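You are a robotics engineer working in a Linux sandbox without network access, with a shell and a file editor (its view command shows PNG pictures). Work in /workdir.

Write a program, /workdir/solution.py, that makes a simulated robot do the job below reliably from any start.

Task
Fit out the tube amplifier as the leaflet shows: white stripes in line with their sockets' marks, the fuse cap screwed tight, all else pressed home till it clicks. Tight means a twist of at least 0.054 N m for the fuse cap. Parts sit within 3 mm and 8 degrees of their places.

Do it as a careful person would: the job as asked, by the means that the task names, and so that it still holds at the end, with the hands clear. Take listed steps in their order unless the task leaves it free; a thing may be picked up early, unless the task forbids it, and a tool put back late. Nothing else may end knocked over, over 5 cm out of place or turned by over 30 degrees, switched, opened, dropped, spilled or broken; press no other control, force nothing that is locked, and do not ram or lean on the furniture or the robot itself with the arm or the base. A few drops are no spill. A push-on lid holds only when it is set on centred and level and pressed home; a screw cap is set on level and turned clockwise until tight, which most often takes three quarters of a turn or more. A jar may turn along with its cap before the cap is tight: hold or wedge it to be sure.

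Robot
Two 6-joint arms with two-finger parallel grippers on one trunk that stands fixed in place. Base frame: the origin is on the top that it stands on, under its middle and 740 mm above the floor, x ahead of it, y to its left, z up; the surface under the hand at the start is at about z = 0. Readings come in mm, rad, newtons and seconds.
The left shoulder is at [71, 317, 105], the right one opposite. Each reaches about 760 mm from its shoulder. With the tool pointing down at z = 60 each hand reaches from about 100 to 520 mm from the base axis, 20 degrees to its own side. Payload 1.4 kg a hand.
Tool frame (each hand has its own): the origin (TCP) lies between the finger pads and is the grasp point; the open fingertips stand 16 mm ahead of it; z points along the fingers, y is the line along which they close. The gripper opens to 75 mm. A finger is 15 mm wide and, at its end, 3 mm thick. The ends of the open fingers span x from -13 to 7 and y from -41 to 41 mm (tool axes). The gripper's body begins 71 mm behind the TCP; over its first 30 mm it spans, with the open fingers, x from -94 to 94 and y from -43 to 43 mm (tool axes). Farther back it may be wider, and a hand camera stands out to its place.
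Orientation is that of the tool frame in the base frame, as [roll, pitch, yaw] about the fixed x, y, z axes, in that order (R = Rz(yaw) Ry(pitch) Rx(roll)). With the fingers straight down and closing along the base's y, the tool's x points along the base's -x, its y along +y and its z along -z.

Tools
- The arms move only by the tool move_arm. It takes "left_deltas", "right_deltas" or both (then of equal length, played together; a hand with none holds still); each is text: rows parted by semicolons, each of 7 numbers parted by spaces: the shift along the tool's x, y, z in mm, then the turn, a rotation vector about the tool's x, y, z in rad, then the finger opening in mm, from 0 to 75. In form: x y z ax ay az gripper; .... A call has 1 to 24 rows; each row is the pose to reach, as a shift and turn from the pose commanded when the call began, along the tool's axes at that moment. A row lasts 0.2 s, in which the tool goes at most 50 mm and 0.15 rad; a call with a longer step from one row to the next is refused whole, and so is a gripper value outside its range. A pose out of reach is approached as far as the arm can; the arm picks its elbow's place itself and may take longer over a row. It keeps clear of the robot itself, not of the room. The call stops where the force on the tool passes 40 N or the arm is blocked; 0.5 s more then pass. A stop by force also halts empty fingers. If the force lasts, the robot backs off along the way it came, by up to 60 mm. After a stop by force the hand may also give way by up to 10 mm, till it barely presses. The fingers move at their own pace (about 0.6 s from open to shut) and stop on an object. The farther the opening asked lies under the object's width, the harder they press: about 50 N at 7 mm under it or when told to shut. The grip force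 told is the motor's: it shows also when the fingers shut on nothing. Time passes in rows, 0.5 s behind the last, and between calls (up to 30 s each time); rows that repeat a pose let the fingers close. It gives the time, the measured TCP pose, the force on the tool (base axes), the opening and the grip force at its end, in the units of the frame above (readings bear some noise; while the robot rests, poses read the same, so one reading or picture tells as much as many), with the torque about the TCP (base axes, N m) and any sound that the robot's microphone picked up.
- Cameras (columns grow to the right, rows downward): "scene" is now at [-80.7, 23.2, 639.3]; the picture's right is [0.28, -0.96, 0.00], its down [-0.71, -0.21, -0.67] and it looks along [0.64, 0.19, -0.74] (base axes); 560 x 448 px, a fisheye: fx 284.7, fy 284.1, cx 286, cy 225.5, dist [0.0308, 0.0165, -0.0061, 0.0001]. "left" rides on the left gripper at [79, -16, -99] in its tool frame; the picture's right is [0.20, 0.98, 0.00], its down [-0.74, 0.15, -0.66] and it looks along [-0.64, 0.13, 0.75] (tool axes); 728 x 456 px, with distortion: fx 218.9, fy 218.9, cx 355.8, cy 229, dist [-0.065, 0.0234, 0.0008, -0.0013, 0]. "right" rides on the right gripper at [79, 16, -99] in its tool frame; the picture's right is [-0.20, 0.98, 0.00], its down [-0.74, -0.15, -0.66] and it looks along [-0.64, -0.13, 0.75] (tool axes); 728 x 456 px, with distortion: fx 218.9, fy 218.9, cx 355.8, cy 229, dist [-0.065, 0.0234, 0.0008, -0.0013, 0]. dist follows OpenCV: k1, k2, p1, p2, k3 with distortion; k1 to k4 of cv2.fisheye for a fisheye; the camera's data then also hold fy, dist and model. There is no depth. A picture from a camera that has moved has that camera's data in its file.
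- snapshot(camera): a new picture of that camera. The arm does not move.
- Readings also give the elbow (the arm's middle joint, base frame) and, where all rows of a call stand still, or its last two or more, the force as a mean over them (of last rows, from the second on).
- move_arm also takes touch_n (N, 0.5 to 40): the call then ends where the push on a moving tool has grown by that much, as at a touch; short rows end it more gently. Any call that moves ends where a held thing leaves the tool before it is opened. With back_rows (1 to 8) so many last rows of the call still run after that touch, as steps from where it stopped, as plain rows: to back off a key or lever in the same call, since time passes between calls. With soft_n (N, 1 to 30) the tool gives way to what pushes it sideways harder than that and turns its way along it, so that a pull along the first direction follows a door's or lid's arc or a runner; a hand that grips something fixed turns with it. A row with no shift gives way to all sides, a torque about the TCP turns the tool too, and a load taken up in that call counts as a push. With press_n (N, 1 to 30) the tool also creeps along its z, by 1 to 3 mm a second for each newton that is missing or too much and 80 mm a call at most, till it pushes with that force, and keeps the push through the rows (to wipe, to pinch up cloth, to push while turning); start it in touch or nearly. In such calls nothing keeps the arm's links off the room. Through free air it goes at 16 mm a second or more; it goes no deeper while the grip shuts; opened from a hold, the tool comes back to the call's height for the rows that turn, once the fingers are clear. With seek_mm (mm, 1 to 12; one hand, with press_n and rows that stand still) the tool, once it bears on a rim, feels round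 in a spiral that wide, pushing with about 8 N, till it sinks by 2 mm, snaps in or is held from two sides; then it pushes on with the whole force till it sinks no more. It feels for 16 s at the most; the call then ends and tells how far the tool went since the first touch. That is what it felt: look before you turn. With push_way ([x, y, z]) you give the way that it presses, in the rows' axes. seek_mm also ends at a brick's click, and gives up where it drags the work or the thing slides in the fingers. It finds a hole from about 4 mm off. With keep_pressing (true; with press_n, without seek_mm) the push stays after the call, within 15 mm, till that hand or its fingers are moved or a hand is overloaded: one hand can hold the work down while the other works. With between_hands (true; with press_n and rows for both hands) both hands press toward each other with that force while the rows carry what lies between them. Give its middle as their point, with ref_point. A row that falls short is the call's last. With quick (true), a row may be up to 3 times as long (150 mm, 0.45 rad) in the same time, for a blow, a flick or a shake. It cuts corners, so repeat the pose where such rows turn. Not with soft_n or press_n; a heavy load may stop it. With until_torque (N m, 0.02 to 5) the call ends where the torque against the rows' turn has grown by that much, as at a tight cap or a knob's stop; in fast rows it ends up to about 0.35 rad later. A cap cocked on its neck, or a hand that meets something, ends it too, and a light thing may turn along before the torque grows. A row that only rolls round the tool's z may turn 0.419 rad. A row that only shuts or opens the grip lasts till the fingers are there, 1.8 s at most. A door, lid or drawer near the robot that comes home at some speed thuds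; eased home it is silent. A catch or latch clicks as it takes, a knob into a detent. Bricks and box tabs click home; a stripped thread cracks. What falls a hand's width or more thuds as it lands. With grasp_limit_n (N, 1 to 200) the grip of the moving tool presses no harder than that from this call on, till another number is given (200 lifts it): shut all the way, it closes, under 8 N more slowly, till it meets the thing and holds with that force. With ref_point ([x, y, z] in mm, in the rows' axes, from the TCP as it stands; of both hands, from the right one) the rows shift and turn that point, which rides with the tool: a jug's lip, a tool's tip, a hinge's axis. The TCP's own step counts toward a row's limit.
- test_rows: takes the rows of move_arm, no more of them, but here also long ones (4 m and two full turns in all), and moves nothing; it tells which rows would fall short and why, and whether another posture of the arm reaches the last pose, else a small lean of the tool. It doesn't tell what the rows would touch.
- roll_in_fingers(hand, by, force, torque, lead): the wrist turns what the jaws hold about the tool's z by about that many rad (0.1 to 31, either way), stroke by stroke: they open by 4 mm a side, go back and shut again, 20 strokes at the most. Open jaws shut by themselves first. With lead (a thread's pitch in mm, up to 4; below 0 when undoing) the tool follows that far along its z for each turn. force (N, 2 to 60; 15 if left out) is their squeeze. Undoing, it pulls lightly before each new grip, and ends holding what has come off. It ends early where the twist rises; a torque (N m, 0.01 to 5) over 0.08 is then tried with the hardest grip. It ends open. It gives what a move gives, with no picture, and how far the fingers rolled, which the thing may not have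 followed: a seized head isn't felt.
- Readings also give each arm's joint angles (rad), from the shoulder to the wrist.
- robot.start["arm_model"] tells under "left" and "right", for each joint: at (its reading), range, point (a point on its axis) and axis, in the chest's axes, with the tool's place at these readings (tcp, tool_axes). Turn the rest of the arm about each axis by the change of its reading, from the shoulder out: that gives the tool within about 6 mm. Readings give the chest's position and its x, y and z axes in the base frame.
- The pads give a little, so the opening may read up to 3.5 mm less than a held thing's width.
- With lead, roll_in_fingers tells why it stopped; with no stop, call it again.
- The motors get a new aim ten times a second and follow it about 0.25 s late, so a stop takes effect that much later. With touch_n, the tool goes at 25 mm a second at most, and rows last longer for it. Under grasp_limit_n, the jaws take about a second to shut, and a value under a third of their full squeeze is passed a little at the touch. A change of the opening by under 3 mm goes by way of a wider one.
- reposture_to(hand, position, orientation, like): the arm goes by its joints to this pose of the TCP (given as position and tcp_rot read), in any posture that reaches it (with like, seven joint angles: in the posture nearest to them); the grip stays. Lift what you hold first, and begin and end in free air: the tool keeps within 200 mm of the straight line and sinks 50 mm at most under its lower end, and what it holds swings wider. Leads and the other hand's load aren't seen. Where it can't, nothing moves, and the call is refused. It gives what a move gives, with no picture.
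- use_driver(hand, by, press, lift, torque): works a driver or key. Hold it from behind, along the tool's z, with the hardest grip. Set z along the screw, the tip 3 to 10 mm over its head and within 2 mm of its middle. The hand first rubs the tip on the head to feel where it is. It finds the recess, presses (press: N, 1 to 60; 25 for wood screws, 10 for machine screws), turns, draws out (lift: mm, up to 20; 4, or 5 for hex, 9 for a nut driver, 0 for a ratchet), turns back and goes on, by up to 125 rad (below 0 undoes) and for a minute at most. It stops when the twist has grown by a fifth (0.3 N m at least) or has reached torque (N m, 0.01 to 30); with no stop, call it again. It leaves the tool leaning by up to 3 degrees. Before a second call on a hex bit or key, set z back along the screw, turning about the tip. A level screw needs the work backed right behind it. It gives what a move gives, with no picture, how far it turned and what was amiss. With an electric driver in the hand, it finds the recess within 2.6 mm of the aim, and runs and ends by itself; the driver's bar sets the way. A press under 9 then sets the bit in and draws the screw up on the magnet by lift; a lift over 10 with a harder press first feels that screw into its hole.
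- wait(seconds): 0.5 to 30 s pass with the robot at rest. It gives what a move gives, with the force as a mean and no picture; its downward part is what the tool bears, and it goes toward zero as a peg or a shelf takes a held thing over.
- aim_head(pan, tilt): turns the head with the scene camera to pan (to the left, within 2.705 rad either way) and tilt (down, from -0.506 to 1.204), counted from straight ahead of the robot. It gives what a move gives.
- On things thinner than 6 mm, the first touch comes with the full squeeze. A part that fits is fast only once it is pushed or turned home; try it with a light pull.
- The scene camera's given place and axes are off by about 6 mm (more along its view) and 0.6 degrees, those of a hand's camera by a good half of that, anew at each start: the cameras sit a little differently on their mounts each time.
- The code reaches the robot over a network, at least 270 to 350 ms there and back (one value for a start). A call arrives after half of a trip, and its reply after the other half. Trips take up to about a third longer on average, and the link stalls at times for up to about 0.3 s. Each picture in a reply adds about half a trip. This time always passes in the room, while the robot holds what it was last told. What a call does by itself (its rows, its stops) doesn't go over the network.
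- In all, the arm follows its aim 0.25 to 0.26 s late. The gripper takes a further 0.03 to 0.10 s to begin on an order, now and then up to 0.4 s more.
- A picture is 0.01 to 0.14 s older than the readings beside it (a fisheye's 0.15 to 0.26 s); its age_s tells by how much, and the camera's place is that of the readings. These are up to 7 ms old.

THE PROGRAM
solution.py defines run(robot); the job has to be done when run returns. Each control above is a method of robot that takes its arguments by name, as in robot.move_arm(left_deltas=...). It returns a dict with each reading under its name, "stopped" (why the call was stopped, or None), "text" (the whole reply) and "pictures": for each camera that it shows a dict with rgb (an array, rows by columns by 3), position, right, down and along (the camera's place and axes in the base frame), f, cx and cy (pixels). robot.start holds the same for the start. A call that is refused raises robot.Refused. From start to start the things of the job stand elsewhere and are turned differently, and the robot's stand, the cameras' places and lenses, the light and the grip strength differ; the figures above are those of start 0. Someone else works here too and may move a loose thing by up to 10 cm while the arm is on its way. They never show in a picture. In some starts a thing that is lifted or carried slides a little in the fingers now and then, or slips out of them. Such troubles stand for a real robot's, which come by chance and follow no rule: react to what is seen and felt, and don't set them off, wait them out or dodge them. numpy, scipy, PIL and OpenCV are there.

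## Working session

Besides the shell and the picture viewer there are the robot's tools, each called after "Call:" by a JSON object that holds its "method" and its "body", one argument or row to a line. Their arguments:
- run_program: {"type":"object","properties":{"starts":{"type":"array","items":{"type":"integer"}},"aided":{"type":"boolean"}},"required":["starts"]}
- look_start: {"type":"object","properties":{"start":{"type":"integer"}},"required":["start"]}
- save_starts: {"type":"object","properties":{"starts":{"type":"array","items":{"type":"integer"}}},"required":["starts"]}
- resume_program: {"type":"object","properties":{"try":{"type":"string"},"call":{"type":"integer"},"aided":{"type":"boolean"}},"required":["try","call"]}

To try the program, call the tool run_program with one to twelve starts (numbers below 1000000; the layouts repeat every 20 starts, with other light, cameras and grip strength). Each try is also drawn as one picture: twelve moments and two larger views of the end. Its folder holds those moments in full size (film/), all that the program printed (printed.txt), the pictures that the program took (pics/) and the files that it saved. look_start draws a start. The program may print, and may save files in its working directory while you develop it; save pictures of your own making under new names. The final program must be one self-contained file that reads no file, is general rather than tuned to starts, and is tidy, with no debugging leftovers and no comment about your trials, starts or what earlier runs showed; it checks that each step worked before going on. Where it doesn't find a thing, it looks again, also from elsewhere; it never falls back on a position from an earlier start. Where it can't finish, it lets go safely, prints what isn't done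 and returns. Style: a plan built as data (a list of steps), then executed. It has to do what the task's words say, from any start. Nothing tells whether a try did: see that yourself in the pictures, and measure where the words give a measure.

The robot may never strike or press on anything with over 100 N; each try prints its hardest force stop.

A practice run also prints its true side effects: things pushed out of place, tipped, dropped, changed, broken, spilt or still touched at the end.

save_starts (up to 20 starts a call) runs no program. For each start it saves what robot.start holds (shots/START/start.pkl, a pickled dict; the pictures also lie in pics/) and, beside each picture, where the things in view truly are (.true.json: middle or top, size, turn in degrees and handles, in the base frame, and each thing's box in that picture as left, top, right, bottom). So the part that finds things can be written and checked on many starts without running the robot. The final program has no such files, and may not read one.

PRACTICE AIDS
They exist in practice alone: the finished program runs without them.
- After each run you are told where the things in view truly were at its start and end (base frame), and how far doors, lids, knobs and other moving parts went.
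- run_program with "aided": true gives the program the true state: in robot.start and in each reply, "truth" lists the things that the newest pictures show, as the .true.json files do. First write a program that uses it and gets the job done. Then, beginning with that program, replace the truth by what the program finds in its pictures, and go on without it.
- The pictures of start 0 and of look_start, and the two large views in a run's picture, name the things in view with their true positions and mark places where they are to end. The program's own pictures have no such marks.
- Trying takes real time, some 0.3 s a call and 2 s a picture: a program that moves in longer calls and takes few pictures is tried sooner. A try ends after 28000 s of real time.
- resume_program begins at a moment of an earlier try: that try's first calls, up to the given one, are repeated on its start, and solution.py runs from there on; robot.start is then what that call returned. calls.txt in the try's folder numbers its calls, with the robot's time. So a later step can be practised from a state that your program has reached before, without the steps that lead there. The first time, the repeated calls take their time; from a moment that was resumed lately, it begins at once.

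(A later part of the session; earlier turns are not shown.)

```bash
        gain = self.doubt @ slopes.T @ np.linalg.inv(slopes @ self.doubt @ slopes.T + np.diag(spread(2., .7) ** 2))
        change = gain @ miss
        self.doubt = self.doubt - gain @ slopes @ self.doubt
        for k, each in enumerate(self.arms):
            each.offsets = each.offsets + change[6 * k:6 * k + 6]
        for each, (x, y, yaw) in zip(self.bench.stations, change[12:].reshape(3, 3)):
            each.pose = each.pose @ flat_pose(x, y, 0, yaw)

    def sight(self, arm, station, picture, but=(), fresh=False):
        """Finds the station in a hand's picture and corrects the tool's pose by it; fresh: after a long way."""
        shown = [(np.eye(4), station.solids)] + self.bench.parts_at(station, but)
        tool = inverse(station.pose) @ arm.tool
        blockers = [(p.pose, p.kind.solids) for p in but if p.station is station]
        if arm.held:
            blockers.append((tool @ arm.hold, arm.held.kind.solids))
        slopes = self.sighting_slopes(arm, station)
        doubt = np.diag(spread(2., .8) ** 2) + (slopes @ self.doubt @ slopes.T if fresh else 0)
        root, view = carried(tool, np.linalg.cholesky(doubt)), inverse(tool @ arm.mount)

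        def edges_at(view):
            return seen_edges(shown, blockers, inverse(view)[:3, 3])

        fit = Fit(picture, view, edges_at, root)
        for wider, count, good in ((1.5, 2500, .66 if fresh else .58), (3., 12000, .55)):
            if fit.support < good:
                start = search(picture, view, edges_at, wider * root, count=count)
                fit = max(fit, Fit(picture, view, edges_at, wider * root, start), key=lambda f: f.support)
        if fit.support > SEEN and fit.count > 100:
            tool = inverse(arm.mount @ fit.view)
            if fresh:
                self.learn(arm, station, tool)
            arm.local = inverse(arm.modelled()) @ station.pose @ tool
            return fit
        return None

    def look(self, arm, station, but=(), fresh=False):
        """Takes a picture and corrects the tool's pose by the station in it."""
        for _ in range(2):
            picture = arm.picture()
            if self.sight(arm, station, picture, but, fresh):
                return picture
        raise Lost(station)

    def fit_part(self, arm, picture, part, at, root, start=None):
        """Fits a part near a pose in the base frame; returns the fit and the pose that it gives."""
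        camera, back = arm.tool @ arm.mount, inverse(at)
        around = [(back @ s.pose, s.solids) for s in self.bench.stations]
        others = [(back @ p.in_base(), p.kind.solids) for p in self.bench.parts.values()
                  if p.station and p is not part and p.seat[:2, 3].tolist() != part.seat[:2, 3].tolist()
                  and not any(s.clear for s in p.kind.solids)]

        def edges_at(view):
            return seen_edges([(np.eye(4), part.kind.solids)], others, inverse(view)[:3, 3], 1., around)

        view = inverse(camera) @ at
        fit = Fit(picture, view, edges_at, root, start and start(view, edges_at))
        return fit, camera @ fit.view

    def confirm(self, arm, picture, part):
        """Whether the part is where it is thought to be; corrects its place a little."""
        root = np.diag(spread((1.5, 1.5, .4), (.7, .7, .01)))
        fit, at = self.fit_part(arm, picture, part, part.in_base(), root)
        if fit.support > SEEN:
            middle = np.array([0, 0, part.kind.grip_at])
            shift = apply(at, middle) - apply(part.in_base(), middle)
            part.pose = inverse(part.station.pose) @ pose(shift * (1, 1, 0)) @ part.in_base()
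        return fit.support > SEEN

    def find(self, arm, picture, part, within=140):
        """Looks for a part that stands somewhere near its last place; tells whether it was found."""
        camera, last = arm.tool @ arm.mount, part.in_base()
        places = last[:2, 3] + grid((-within, within, 2.5), (-within, within, 2.5))
        for other in self.bench.parts.values():
            if other.station and other is not part:
                apart = np.linalg.norm(places - other.in_base()[:2, 3], axis=1)
                places = places[apart > other.kind.radius + part.kind.radius - 3]
        towards = camera[:2, 3] - places
        places = np.c_[places, np.arctan2(towards[:, 1], towards[:, 0]), self.bench.ground(places)]
        rows = seen_edges([(np.eye(4), part.kind.solids)], [], np.array([110., 0, 130]), 1.)
        views = inverse(camera) @ flat_poses(places[:, :3], places[:, 3])
        scores = sweep(picture, views, rows, picture.nearness(2.), 100)
        root, best = np.diag(spread((2.5, 2.5, .5), (.7, .7, .01))), (SEEN + .05, None)
        for x, y, _, z in best_places(places, scores, 8, 6):
            fit, at = self.fit_part(arm, picture, part, flat_pose(x, y, z, yaw_of(last)), root)
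            if fit.count > 40 and fit.support > best[0]:
                best = fit.support, flat_pose(*at[:2, 3], z, yaw_of(last))
        if best[1] is not None:
            part.pose = inverse(part.station.pose) @ best[1]
        return best[1] is not None

    def see_hold(self, arm, picture):
        """Corrects the held part's pose in the fingers by the picture, also if it has slid."""
        part, at = arm.held, arm.tool @ arm.taken
        pad = inverse(arm.taken) @ pose(PAD)
        pad[:3, :3] = turn((0, 0, np.arctan2(-pad[0, 1], pad[1, 1])))
        firm = carried(pad, np.diag(spread((.8, .5, .6), (.7, 1.5, .01))))
        loose = carried(pad, np.diag(spread((3., .5, 5.), (.7, 6., .01))))
        fit, found = self.fit_part(arm, picture, part, at, firm)
        slid, moved = self.fit_part(arm, picture, part, at, loose,
                                    lambda view, edges_at: search(picture, view, edges_at, loose, (3., 1.5), 1200))
        if slid.support > max(fit.support + .06, SEEN):
            fit, found = slid, moved
            arm.taken = inverse(arm.tool) @ found
        if fit.support > .35:
            arm.hold = inverse(arm.tool) @ found
        if part.kind.keyed:
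            angle = stripe_angle(picture, inverse(arm.mount) @ arm.hold)
            if angle is not None:
                arm.hold, arm.taken = (T @ flat_pose(0, 0, 0, angle) for T in (arm.hold, arm.taken))
        return fit

    # ---- ways through free air

    def obstacles(self, arm, but=()):
        other = self.arms[arm is self.left].tool
        hand = Round([(95, other[2, 3] - 20), (95, other[2, 3] + 300)], at=apply(other, (-20, 0, -90)))
        return self.bench.obstacles(but) + [(np.eye(4), [hand])]

    def route(self, arm, goal, opening, wanted=18.):
        """Joint angles along a way to goal that keeps the hand and its load clear of all that is known."""
        start, end = arm.joints, arm.joints_for(goal)[0][0]
        balls, obstacles = arm.balls(opening), self.obstacles(arm)

        def shortfall(stops):
            stops = np.array(stops)
            lengths = np.linalg.norm(np.diff(arm.kin.forward(stops)[0][:, :3, 3], axis=0), axis=1)
            along = np.r_[0, np.cumsum(lengths + 150 * np.abs(np.diff(stops, axis=0)).max(1) + 1e-6)]
            t = np.union1d(np.linspace(0, along[-1], max(8, int(along[-1] / 22))), along)
            q = np.stack([np.interp(t, along, column) for column in stops.T], 1)
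            gaps = clearance(arm.kin.forward(q + arm.offsets)[0], balls, obstacles)
            need = np.minimum(wanted, np.minimum(gaps[0] - 1 + .1 * t, gaps[-1] - 1 + .1 * (t[-1] - t)))
            return np.maximum(need - gaps, 0).max()

        def raised(tool, rise, back):
            place = tool[:3, 3] + rise * UP
            bearing = arm.kin.bearing(place)
            out = np.array([np.cos(bearing), np.sin(bearing), 0])
            tries = [pose(place - back * out, turn(lean * np.cross(out, UP)) @ tool[:3, :3])
                     for lean in np.radians(np.arange(0, 50, 4))]
            q, room = arm.joints_for(tries)
            return q[np.argmax(room > .06)] if (room > .06).any() else None

        best, here = (shortfall([start, end]), [start, end]), arm.tool
        top = max(here[2, 3], goal[2, 3])
        for rise, back in [(0, 0), (30, 0), (60, 0), (30, 50), (90, 0), (60, 70), (120, 0), (100, 110), (150, 50)]:
            if best[0] <= 0:
                break
            vias = [raised(T, top + rise - T[2, 3], back) for T in (here, goal)]
            if all(q is not None for q in vias):
                best = min(best, (shortfall([start, *vias, end]), [start, *vias, end]), key=lambda b: b[0])
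        if best[0] > wanted - 6:
            raise Trouble(f'there is no clear way for the {arm.name} hand')
        return best[1]

    def travel(self, arm, goal, opening=None):
        """Takes the hand through free air to a true pose."""
        arm.local = np.eye(4)
        if arm.joints_for(goal)[1][0] < .01:
            raise Trouble(f"a place is out of the {arm.name} hand's reach")
        stops = self.route(arm, goal, max(opening or 0, arm.opening))
        aims, last = [], arm.kin.forward(arm.aim)[0][0]
        for a, b in zip(stops, stops[1:]):
            angles = np.linspace(a, b, 80)
            for q, T in zip(angles, arm.kin.forward(angles)[0]):
                way = step_of(inverse(last) @ T)
                if np.linalg.norm(way[:3]) > 28 or np.linalg.norm(way[3:]) > .105:
                    aims.append(q)
                    last = T
            aims.append(b)
            last = T
        arm.play(aims + aims[-1:] * 2, opening)

    def stand(self, arm, bearing, reach, height, lean=.1):
        """A pose for the hand, at a bearing from the arm's base that counts towards the arm's own side."""
        bearing = bearing if arm is self.left else -bearing
        return leaning((*(arm.kin.base[:2] + reach * np.array([np.cos(bearing), np.sin(bearing)])), height),
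                       bearing, lean)

    def park(self, arm, further=0.):
        """Takes an empty hand up and aside, unless it is there."""
        goal = self.stand(arm, .8 + further, 220, 190)
        if np.linalg.norm((goal - arm.tool)[:3, 3]) > 30:
            self.travel(arm, goal, 75.)

    def survey(self):
        """Finds the stations, then lets each hand see the chassis and its tray from above."""
        chassis, *trays = self.bench.stations
        self.locate_all(self.bench.stations, Picture(self.robot.start['pictures']['scene']))
        for arm in self.arms:
            arm.glide(pose((0, 0, max(175 - arm.tool[2, 3], 1))) @ arm.tool, 15.)
        for arm, tray in zip(self.arms, trays):
            for station, aim in ((tray, (40, 0, 0)), (chassis, (-50, 40 if arm is self.left else -130, 0))):
                place = apply(station.pose, aim)
                for back, height in ((30, 165), (70, 180)):
                    bearing = arm.kin.bearing(place)
                    reach = max(np.linalg.norm((place - arm.kin.base)[:2]) - back, 180)
                    self.travel(arm, self.stand(arm, bearing if arm is self.left else -bearing, reach, height,
                                                .1 + max(reach - 350, 0) / 250), 75.)
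                    if self.sight(arm, station, arm.picture(), fresh=True) and arm.mount_known:
                        break
        self.park(self.right)


EOF
python3 - <<'EOF'
p='/workdir/src/d_arm.py'; s=open(p).read()
s=s.replace('''class Arm:''','''class Lost(Trouble):
    """A station is not where it was."""

    def __init__(self, station):
        super().__init__(f'the {station.name} is not where it was')
        self.station = station


class Arm:''').replace("self.held, self.hold, self.hold_doubt, self.snaps = None, None, None, 0","self.held, self.snaps = None, 0\n        self.taken = self.hold = np.eye(4)      # the held part's pose in the tool: as gripped, and as last seen")
open(p,'w').write(s)
p='/workdir/src/a_geometry.py'; s=open(p).read()
s=s.replace('''def seen_edges(shown, blockers, eye, gap=2.):
    """The edges of the shown (pose, solids) pairs that neither they nor the blockers hide.

    Returns rows of point, tangent, kind and the index of the pair.
    """
    rows = []
    for index, (T, solids) in enumerate(shown):''','''def seen_edges(shown, blockers, eye, gap=2., around=()):
    """The edges of the shown (pose, solids) pairs, as rows of point, tangent and kind.

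    Left out is what they themselves or the things around hide, and what lies behind or close beside a blocker.
    """
    rows = []
    for T, solids in shown:''').replace(", e[:, 6], np.full(len(e), index)])",", e[:, 6]])").replace("((shown, -.25), (blockers, 1.5))","((shown, -.25), (around, -.25), (blockers, 1.5))")
open(p,'w').write(s)
p='/workdir/src/c_kit.py'; s=open(p).read()
s=s.replace('''    def obstacles(self, but=()):''','''    def ground(self, places):
        """The height of the table, or of the flat of a station, at these places."""
        heights = np.zeros(len(places))
        for station in self.stations:
            local = apply(inverse(station.pose), np.c_[places, heights])[:, :2]
            for block in (s for s in station.solids if isinstance(s, Block)):
                over = ((local > block.lo[:2]) & (local < block.hi[:2])).all(1)
                heights[over] = np.maximum(heights[over], block.hi[2])
        return heights

    def obstacles(self, but=()):''')
s=s.replace("0 * t + unit(b - a), 0 * t, 0 * t])","0 * t + unit(b - a), 0 * t])")
s=s.replace("PALM = ","PAD = np.array([-.5, 0, 8.])      # the middle of the grip\nPALM = ")
s=s.replace("6.2, 27, 12, 66, 66, 46)","6.2, 29.5, 12, 66, 66, 46)").replace("20.6, 30, 22, 59.6, 54, 47)","20.6, 30, 22, 59.6, 55, 47)")
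s=s.replace('''def part_balls(kind):''','''def stripe_angle(picture, view):
    """By how much the white stripe on an octal base is turned from where view has it; None if it doesn't show."""
    eye = inverse(view)[:3, 3]
    angles = np.arctan2(eye[1], eye[0]) + np.radians(np.arange(-76, 76.1, .5))
    points = np.stack(np.broadcast_arrays(BASE_RADIUS * np.cos(angles), BASE_RADIUS * np.sin(angles),
                                          np.arange(14, 30.)[:, None]), 2)
    white = np.percentile(picture.colours(picture.project(apply(view, points))).min(2), 30, axis=0)
    smooth = np.convolve(white, np.ones(21) / 21, 'same')
    rise = smooth - np.maximum(np.roll(smooth, 26), np.roll(smooth, -26))
    k = 26 + np.argmax(rise[26:-26])
    if rise[k] < 20:
        return None
    near = slice(k - 22, k + 23)
    weight = np.clip((white[near] - smooth[k]) / rise[k] + .7, 0, .4)
    return wrap(weight @ angles[near] / weight.sum() - np.pi)


def part_balls(kind):''')
open(p,'w').write(s)
EOF
cat > src/f_work.py <<'EOF'
# ---------------------------------------------------------------- the work

SPARE = 8.      # mm between the part and each open finger


def backed(tools, kind):
    """Tool poses drawn back along the fingers till these are clear of a part that they had between them."""
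    lean = np.arccos(np.clip(-tools[..., 2, 2], -1, 1))
    way = 20 + np.minimum((kind.height - kind.grip_at + 4) / np.maximum(np.cos(lean), .1),
                          (kind.radius + 14) / np.maximum(np.sin(lean), .1))
    result = tools.copy()
    result[..., :3, 3] -= way[..., None] * tools[..., :3, 2]
    return result


def grips_of(kind):
    """Tool poses in a part's frame, by lean and by heading."""
    leans, headings = np.radians(np.arange(0, kind.most_lean + 1, 5)), np.radians(np.arange(0, 360, 10))
    tools = np.array([[leaning((0, 0, 0), heading, lean) for heading in headings] for lean in leans])
    tools[..., :3, 3] = kind.grip_at * UP - tools[..., :3, :3] @ PAD
    return tools


class Fitter(Cell):
    """Takes the parts from their trays to their sockets."""

    # ---- choosing

    def rate(self, arm, part, tools, lift):
        """How good these tool poses are for taking or leaving the part: clear of all else, and easy to reach."""
        flat = tools.reshape(-1, 4, 4)
        heading = np.arctan2(-flat[:, 0, 1], flat[:, 1, 1])
        aside = np.abs(wrap(heading - arm.kin.bearing(flat[:, :3, 3])))
        scores, ok = np.full(len(flat), -np.inf), np.flatnonzero((aside < 2) & (flat[:, 2, 2] < -.2))
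        for poses in (flat, pose(lift * UP) @ flat, backed(flat, part.kind)):
            if len(ok):
                ok = ok[arm.joints_for(poses[ok])[1] > .08]
        if len(ok):
            balls, obstacles = hand_balls(part.kind.width + 2 * SPARE, arm.mount[:3, 3]), self.obstacles(arm, [part])
            gap = np.minimum(clearance(flat[ok], balls, obstacles),
                             clearance(backed(flat[ok], part.kind), balls, obstacles) - 4)
            scores[ok] = np.minimum(gap, 14) + 4 * np.minimum(gap - 3, 0) - 4 * aside[ok]
        return scores.reshape(tools.shape[:-2])

    def rate_seat(self, arm, part, tools):
        """Like rate, at the part's socket; a short reach is stiffer, and a stripe should face the camera."""
        chassis, kind = self.bench.chassis.pose, part.kind
        scores = self.rate(arm, part, tools, kind.free_at - kind.home_at + 18)
        scores -= np.linalg.norm(tools[..., :2, 3] - arm.kin.base[:2], axis=-1) / 60
        if kind.keyed:
            heading = np.arctan2(-tools[..., 0, 1], tools[..., 1, 1])
            scores -= 20 * np.maximum(np.abs(wrap(heading - yaw_of(chassis))) - 1., 0)
        return scores

    def choose_grip(self, part):
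        """The arm, and the tool's pose in the part's frame, that serve best both to take the part and to fit it."""
        grips, choices = grips_of(part.kind), []
        for arm in self.arms:
            self.busy = arm
            take = self.rate(arm, part, part.in_base() @ grips, 22)
            if np.isfinite(take).any():
                put = self.rate_seat(arm, part, self.bench.chassis.pose @ part.seat @ grips)
                total = take + (put if part.kind.keyed else put.max(1, keepdims=True))
                total -= .5 * np.arange(len(grips))[:, None]
                best = np.unravel_index(np.argmax(total), total.shape)
                choices.append((total[best], arm, grips[best]))
        score, arm, grip = max(choices, key=lambda c: c[0], default=(-np.inf, None, None))
        if score < -60:
            raise Trouble(f'there is no way to grip the {part.name}')
        return arm, grip

    def choose_turn(self, arm, part):
        """The turn in its seat that suits the held part best."""
        if part.kind.keyed:
            return 0.
        turns = np.radians(np.arange(0, 360, 10))
        seats = self.bench.chassis.pose @ part.seat @ flat_poses(np.c_[0 * turns, 0 * turns, turns])
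        return turns[np.argmax(self.rate_seat(arm, part, seats @ inverse(arm.hold)))]

    # ---- taking

    def take(self, part):
        """Picks the part up, unless a hand has it; returns that arm."""
        for arm in self.arms:
            if arm.held is part:
                return arm
        for _ in range(4):
            arm, grip = self.choose_grip(part)
            self.park(self.arms[arm is self.left])
            self.travel(arm, backed(part.in_base() @ grip, part.kind), part.kind.width + 2 * SPARE + 2)
            picture = self.look(arm, part.station, [part], fresh=True)
            if self.confirm(arm, picture, part) and self.close_in(arm, part, grip):
                return self.grasp(arm, part)
            self.hunt(arm, part)
        raise Trouble(f'the {part.name} is never where it was seen')

    def close_in(self, arm, part, grip):
        """Brings the open fingers round the part; backs out and says so if the part is gone."""
        along = (part.in_base() @ grip)[:3, 2]
        arm.approach(part.in_base() @ grip, along, tries=1)
        if not self.confirm(arm, self.look(arm, part.station, [part]), part):
            arm.glide(backed(arm.tool, part.kind))
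            return False
        sideways, height = arm.miss(part.in_base() @ grip)
        if sideways > .9 or height > 1.5:
            arm.approach(part.in_base() @ grip, along, within=.9)
        return True

    def grasp(self, arm, part):
        """Shuts the fingers on the part, notes how it sits in them, and lifts it."""
        kind = part.kind
        arm.shut(kind.force)
        if not arm.grips(kind):
            raise Trouble(f'the fingers did not get the {part.name}')
        picture = self.look(arm, part.station, [part])
        hold = inverse(arm.tool) @ part.in_base()
        arm.taken = arm.hold = pose((0, -apply(hold, kind.grip_at * UP)[1], 0)) @ hold
        part.came_from, arm.held, part.station = (part.station, part.pose), part, None
        arm.glide(pose(22 * UP) @ arm.tool, 4.)
        return arm

    def hunt(self, arm, part):
        """Looks for a part that is not at its place: from here, then from higher up and from both sides."""
        place = part.in_base()[:3, 3]
        bearing, reach = arm.kin.bearing(place), np.linalg.norm((place - arm.kin.base)[:2])
        side = 1 if arm is self.left else -1
        for view in (None, (0, 40), (.3, 0), (-.3, 0), (0, -40)):
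            if view:
                out = np.clip(reach - view[1], 190, 430)
                self.travel(arm, self.stand(arm, side * bearing + view[0], out, 150, .1 + max(out - 350, 0) / 200), 75.)
            if self.find(arm, self.look(arm, part.station, [part], fresh=bool(view)), part):
                return
        raise Trouble(f'the {part.name} is not to be found')

    # ---- fitting

    def seated(self, arm, part, turned, height, off=(0, 0)):
        """The tool's pose with the held part upright on its socket's axis, the foot at this height."""
        x, y = part.seat[:2, 3] + off
        return self.bench.chassis.pose @ flat_pose(x, y, height, turned) @ inverse(arm.hold)

    def foot(self, arm, part):
        """How far the held part's foot is beside its socket's axis, and its height."""
        foot = (inverse(self.bench.chassis.pose) @ arm.tool @ arm.hold)[:3, 3]
        return np.hypot(*(foot - part.seat[:3, 3])[:2]), foot[2]

    def line_up(self, arm, part, turned, height, off=(0, 0), within=.7):
        """Brings the held part over its socket, by sight."""
        for _ in range(3):
            arm.approach(self.seated(arm, part, turned, height, off), within=within)
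            self.see_hold(arm, self.look(arm, self.bench.chassis))
            goal = self.seated(arm, part, turned, height, off)
            error = step_of(inverse(goal @ arm.hold) @ arm.tool @ arm.hold)
            if np.hypot(*error[:2]) < 1.3 * within and np.linalg.norm(error[3:]) < .035:
                return

    def sink(self, arm, part, turned, off, clicks):
        """Lowers the lined-up part in short steps; where it sticks, pushes harder and stirs. Tells if it got home."""
        kind, lead, snaps, force = part.kind, arm.aim - arm.joints, arm.snaps, 0.
        for _ in range(16):
            height = self.foot(arm, part)[1]
            entered, lower = height < kind.rim_at - 2.5, max(min(height, kind.rim_at + 1) - 3.5, kind.home_at - 1)
            if force > (16 if entered else 5):
                return False
            goals = [self.seated(arm, part, turned, z, off) for z in np.linspace(height, lower, 4)[1:]]
            if force:
                radius = 1.5 if entered else 1 + .8 * force
                for angle in np.arange(9) * np.pi / 4:
                    stir = off + radius * np.array([np.cos(angle), np.sin(angle)])
                    goals.append(self.seated(arm, part, turned + .06 * kind.keyed * np.sin(2 * angle), lower, stir))
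            aims = arm.joints_for(goals + goals[2:3] * 2)[0] + lead
            push = arm.pushing(-force * UP, (arm.tool @ arm.hold)[:3, 3])
            arm.play(aims + np.outer(np.minimum(np.arange(1, len(aims) + 1) / 3, 1) if force < 3 else np.ones(len(aims)), push))
            aside, now = self.foot(arm, part)
            if arm.snaps > snaps if clicks else now < kind.home_at + 1.5:
                return True
            if aside > 4:
                return False
            if now > height - 1.2:
                force += 2.5 if force < 5 else 4
        return False

    def insert(self, arm, part, turned, clicks=True):
        """Carries the held part to its socket and gets it home."""
        kind, chassis = part.kind, self.bench.chassis
        self.travel(arm, self.seated(arm, part, turned, kind.free_at + 16))
        self.see_hold(arm, self.look(arm, chassis, fresh=True))
        if kind.free_at > kind.rim_at + 6:
            self.line_up(arm, part, turned, kind.free_at + 4, within=1.)
        for radial, across in ((0, 0), (0, 0), (1.7, 0), (-1.7, 0), (0, 1.5), (0, -1.5)):
            heading = yaw_of(inverse(chassis.pose) @ arm.tool @ arm.mount @ pose(axes=turn((np.pi / 2, 0, 0))))
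            off = (turn((0, 0, heading + np.pi / 2)) @ (radial, across, 0))[:2]
            self.line_up(arm, part, turned, kind.rim_at + 4, off)
            if self.sink(arm, part, turned, off, clicks):
                return
            arm.relax()
            arm.glide(pose((kind.rim_at + 6 - self.foot(arm, part)[1]) * UP) @ arm.tool, 3.)
            self.see_hold(arm, self.look(arm, chassis))
        raise Trouble(f'the {part.name} does not go home')

    def leave(self, arm, part):
        """Lets go of a part that is home, draws back and looks at it."""
        arm.relax()
        part.station, part.pose = self.bench.chassis, part.seat
        arm.open(part.kind.width + 2 * SPARE - 3)
        arm.glide(backed(arm.tool, part.kind), 8.)
        picture = self.look(arm, self.bench.chassis, [part])
        fit, at = self.fit_part(arm, picture, part, part.in_base(), np.diag(spread((.5, .5, 2.), (1., 1., .01))))
        part.fitted = True
        return fit, at

    def press_in(self, part):
        arm = self.take(part)
        self.insert(arm, part, self.choose_turn(arm, part))
        self.leave(arm, part)

    def drop_in(self, part):
        arm = self.take(part)
        self.insert(arm, part, self.choose_turn(arm, part), clicks=False)
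        self.leave(arm, part)

    def screw_on(self, part):
        """Sets the cap on and turns it clockwise, stroke by stroke, till the twist rises."""
        arm, kind, chassis = self.take(part), part.kind, self.bench.chassis
        turns = np.radians(np.arange(0, 720, 6))
        seats = chassis.pose @ part.seat @ flat_poses(np.c_[0 * turns, 0 * turns, -turns])
        scores = self.rate(arm, part, seats @ inverse(arm.hold), 25)
        rows, first = max(((rows, np.argmax(worst)) for rows in range(6, 25, 3)
                           for worst in [np.array([scores[k:k + rows + 1].min() for k in range(60)])]
                           if worst.max() > -2), default=(0, 0))
        if not rows:
            raise Trouble('there is no room to turn the cap')
        turns = -turns[first:first + rows + 1]
        self.insert(arm, part, turns[0], clicks=False)
        height, turned = self.foot(arm, part)[1], 0.
        for stroke in range(int(26 / (turns[0] - turns[-1]))):
            if stroke:
                arm.open(kind.width + 11)
                part.station, part.pose = chassis, part.seat @ pose((height - kind.home_at) * UP)
                arm.play(arm.joints_for([self.seated(arm, part, t, height) for t in turns[::-1]])[0])
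                self.look(arm, chassis, [part])
                arm.approach(self.seated(arm, part, turns[0], height), within=.8, tries=2)
                arm.shut(28)
            lead = arm.sag + arm.pushing(-1.5 * UP, (arm.tool @ arm.hold)[:3, 3]) + np.eye(6)[5] * 0
            aims = arm.joints_for([self.seated(arm, part, t, height - 1) for t in turns[1:]])[0] + lead
            for k in range(0, rows, 3):
                arm.play(aims[k:k + 3])
                turned += 3 * np.radians(6)
                if arm.twist > .17:
                    part.seat = pose((60 - kind.home_at) * UP) @ part.seat
                    self.leave(arm, part)
                    return
            arm.relax()
            height = max(kind.home_at - 1.5 * turned / (2 * np.pi), 60)
        raise Trouble('the cap does not get tight')


EOF
cat > src/g_run.py <<'EOF'
# ---------------------------------------------------------------- the plan, in the leaflet's order

PLAN = [
    (Fitter.press_in, 'bulb'), (Fitter.drop_in, 'fuse'),
    (Fitter.press_in, 'dome'), (Fitter.screw_on, 'fuse cap'),
    (Fitter.press_in, 'knob 1'), (Fitter.press_in, 'knob 2'),
    (Fitter.press_in, 'small tube 1'), (Fitter.press_in, 'small tube 2'), (Fitter.press_in, 'small tube 3'),
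    (Fitter.press_in, 'shield 1'), (Fitter.press_in, 'shield 2'), (Fitter.press_in, 'shield 3'),
    (Fitter.press_in, 'rectifier'),
    (Fitter.press_in, 'capacitor'),
    (Fitter.press_in, 'output tube 1'), (Fitter.press_in, 'output tube 2')]


def run(robot):
    fitter = Fitter(robot)
    fitter.survey()
    for action, name in PLAN:
        action(fitter, fitter.bench.parts[name])
    for arm in fitter.arms:
        fitter.park(arm)
EOF
sed -i '/self.busy = arm/d' src/f_work.py
cat > dev/t3.py <<'EOF'
exec(open('dev/lib.py').read())
exec('def true_stations'+open('dev/debug.py').read().split('def true_stations')[1].split('_picture =')[0])
class R: pass
def hl(T): return np.degrees(np.arctan2(-T[0,1],T[1,1])), np.degrees(np.arccos(-T[2,2]))
for n in eval(sys.argv[1]):
    r=R(); r.start=start_of(n); F=Fitter(r); true_stations(F,json.load(open(f'shots/{n}/pics/000_scene.true.json'))['things'])
    for a in F.arms: a.joints=a.joints_for(F.stand(a,.8,220,190))[0][0]
    o=[]; t=time.time()
    for _,name in PLAN:
        p=F.bench.parts[name]
        try: arm,g=F.choose_grip(p)
        except Trouble as e: o.append(name+' NONE'); continue
        arm.hold=inverse(g); tn=F.choose_turn(arm,p); S=F.seated(arm,p,tn,p.kind.home_at); T=p.in_base()@g
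        B=hand_balls(p.kind.width+16,arm.mount[:3,3]); ob=F.obstacles(arm,[p]); gaps=clearance(np.array([T,S]),B,ob)
        o.append('%s %s L%.0f h%.0f>%.0f g%.0f/%.0f'%(name[0]+name[-1],arm.name[0],hl(T)[1],hl(T)[0],hl(S)[0],*gaps))
        p.station,p.pose=F.bench.chassis,p.seat
    print(n,F.bench.chassis.pose[:2,3].round(),round(np.degrees(yaw_of(F.bench.chassis.pose))),'|'.join(o if len(sys.argv)>2 else o[4:6]+o[12:]),'%.0fs'%(time.time()-t),flush=True)
EOF
export OMP_NUM_THREADS=1; (python3 dev/t3.py "range(0,10)" > /tmp/a.txt 2>&1 & python3 dev/t3.py "range(10,20)" > /tmp/b.txt 2>&1; wait; cat /tmp/a.txt /tmp/b.txt); python3 dev/t3.py "[2,3]" all
```

```text
0 [326. 152.] 0 k1 l L20 h-68>-40 g4/7|k2 r L20 h12>60 g4/7|rr l L40 h-23>-50 g13/15|cr l L55 h-58>-0 g13/13|o1 l L45 h-63>-30 g15/13|o2 r L55 h62>10 g45/12 5s
1 [300. 167.] -6 k1 l L15 h-69>-36 g4/7|k2 l L35 h-79>-46 g3/6|rr l L40 h-14>-56 g13/15|cr l L55 h-49>-6 g13/13|o1 l L40 h-54>-36 g14/14|o2 r L45 h61>-6 g45/5 5s
2 [315. 152.] 10 k1 l L15 h-69>-40 g4/7|k2 r L20 h11>60 g4/7|rr l L40 h-14>-40 g13/15|cr l L55 h-49>10 g13/13|o1 l L40 h-54>-20 g14/14|o2 r L45 h61>10 g45/5 5s
3 [374. 175.] 13 k1 l L20 h-69>-27 g4/7|k2 r L20 h11>53 g4/7|rr l L40 h-14>-37 g13/15|cr l L55 h-49>13 g13/13|o1 l L45 h-64>-27 g20/12|o2 r L60 h61>13 g40/9 5s
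4 [374. 175.] -16 k1 l L15 h-65>-26 g4/7|k2 l L35 h-75>-36 g3/6|rr l L40 h-20>-66 g13/15|cr l L55 h-55>-16 g13/13|o1 l L45 h-60>-46 g15/13|o2 r L55 h65>-6 g45/12 5s
5 [361. 188.] -1 k1 l L20 h-63>-31 g4/7|k2 l L35 h-73>-41 g3/6|rr l L40 h-18>-51 g13/14|cr l L55 h-53>-1 g13/13|o1 l L45 h-58>-31 g15/13|o2 r L60 h57>-1 g40/9 5s
6 [353. 154.] -6 k1 l L35 h-74>-36 g3/6|k2 r L20 h-14>64 g4/7|rr l L40 h-39>-76 g15/14|cr l L55 h-54>-6 g13/13|o1 l L60 h-69>-46 g21/11|o2 r L40 h56>-6 g45/5 5s
7 [331. 179.] 4 k1 l L20 h-74>-36 g4/7|k2 l L35 h-74>-46 g3/6|rr l L40 h-19>-46 g13/15|cr l L55 h-54>4 g13/13|o1 l L50 h-69>-36 g20/12|o2 r L55 h56>4 g45/8 4s
8 [309. 158.] -2 k1 l L10 h-76>-42 g4/7|k2 l L30 h-76>-52 g3/6|rr l L40 h-21>-52 g13/14|cr l L55 h-56>-2 g13/13|o1 l L40 h-61>-32 g14/14|o2 r L55 h54>-2 g45/8 5s
9 [309. 174.] -17 k1 l L15 h-66>-37 g4/7|k2 l L30 h-76>-47 g3/6|rr l L40 h-21>-67 g13/15|cr l L55 h-56>-17 g13/13|o1 l L40 h-61>-47 g14/14|output tube 2 NONE 5s
10 [275. 168.] -15 k1 l L20 h-69>-45 g4/7|k2 l L40 h-79>-55 g3/6|rr l L40 h-14>-65 g13/15|cr l L55 h-49>-15 g13/13|o1 l L45 h-54>-45 g15/13|output tube 2 NONE 5s
11 [289. 183.] -5 k1 l L15 h-75>-35 g4/7|k2 l L30 h-75>-45 g3/6|rr l L40 h-10>-55 g13/15|cr l L55 h-45>-5 g13/13|o1 l L40 h-50>-35 g14/14|o2 r L50 h65>-5 g45/6 5s
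12 [327. 175.] 9 k1 l L25 h-66>-41 g3/6|k2 r L20 h4>59 g4/7|rr l L40 h-11>-41 g13/14|cr l L55 h-46>9 g13/13|o1 l L50 h-61>-31 g20/12|o2 r L55 h64>9 g45/8 5s
13 [344. 152.] 2 k1 l L30 h-72>-38 g3/6|k2 r L20 h-12>62 g4/7|rr l L40 h-37>-68 g15/14|cr l L55 h-52>2 g13/13|o1 l L60 h-67>-38 g21/11|o2 r L40 h58>2 g45/5 5s
14 [349. 157.] -16 k1 l L20 h-68>-36 g4/7|k2 l L35 h-68>-46 g3/6|rr l L40 h-23>-66 g13/15|cr l L55 h-58>-16 g13/13|o1 l L50 h-63>-46 g15/12|o2 r L45 h62>-6 g45/7 5s
15 [321. 179.] -3 k1 l L20 h-68>-33 g4/7|k2 l L40 h-68>-43 g3/6|rr l L40 h-13>-53 g13/15|cr l L55 h-48>-3 g13/13|o1 l L45 h-63>-43 g20/12|o2 r L60 h62>-3 g40/9 5s
16 [348. 158.] -17 k1 l L20 h-67>-37 g4/7|k2 l L35 h-67>-47 g3/6|rr l L40 h-12>-67 g13/14|cr l L55 h-47>-17 g13/13|o1 l L45 h-52>-47 g15/13|output tube 2 NONE 5s
17 [301. 163.] -24 k1 l L20 h-71>-34 g4/7|k2 l L40 h-71>-54 g3/6|rr l L40 h-16>-74 g13/14|cr l L55 h-51>-24 g13/13|o1 l L45 h-56>-54 g15/13|output tube 2 NONE 4s
18 [324. 183.] -20 k1 l L15 h-68>-30 g4/7|k2 l L30 h-78>-40 g3/6|rr l L40 h-23>-70 g13/15|cr l L55 h-58>-20 g13/13|o1 l L40 h-63>-50 g14/14|output tube 2 NONE 5s
19 [367. 157.] 14 k1 l L20 h-70>-36 g4/7|k2 r L20 h10>54 g4/7|rr l L40 h-15>-36 g13/15|cr l L55 h-50>14 g13/13|o1 l L45 h-55>-16 g15/13|o2 r L65 h60>14 g27/11 5s
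2 [315. 152.] 10 bb l L0 h51>-30 g5/7|fe l L0 h61>-20 g10/4|de l L0 h31>-30 g12/11|fp l L0 h61>-20 g6/12|k1 l L15 h-69>-40 g4/7|k2 r L20 h11>60 g4/7|s1 l L5 h21>-30 g14/12|s2 l L25 h41>-20 g14/11|s3 l L15 h51>0 g15/11|s1 l L5 h21>-30 g21/12|s2 l L5 h31>-70 g17/12|s3 l L40 h41>-30 g32/12|rr l L40 h-14>-40 g13/15|cr l L55 h-49>10 g13/13|o1 l L40 h-54>-20 g14/14|o2 r L45 h61>10 g45/5 4s
3 [374. 175.] 13 bb l L0 h38>-17 g5/7|fe l L0 h58>-7 g10/4|de l L0 h28>-17 g12/11|fp l L0 h48>-7 g6/12|k1 l L20 h-69>-27 g4/7|k2 r L20 h11>53 g4/7|s1 l L5 h18>-17 g14/12|s2 l L20 h38>-7 g15/11|s3 l L15 h38>3 g15/11|s1 l L10 h18>-17 g21/12|s2 l L15 h28>-57 g20/12|s3 l L40 h38>-27 g32/12|rr l L40 h-14>-37 g13/15|cr l L55 h-49>13 g13/13|o1 l L45 h-64>-27 g20/12|o2 r L60 h61>13 g40/9 4s
```

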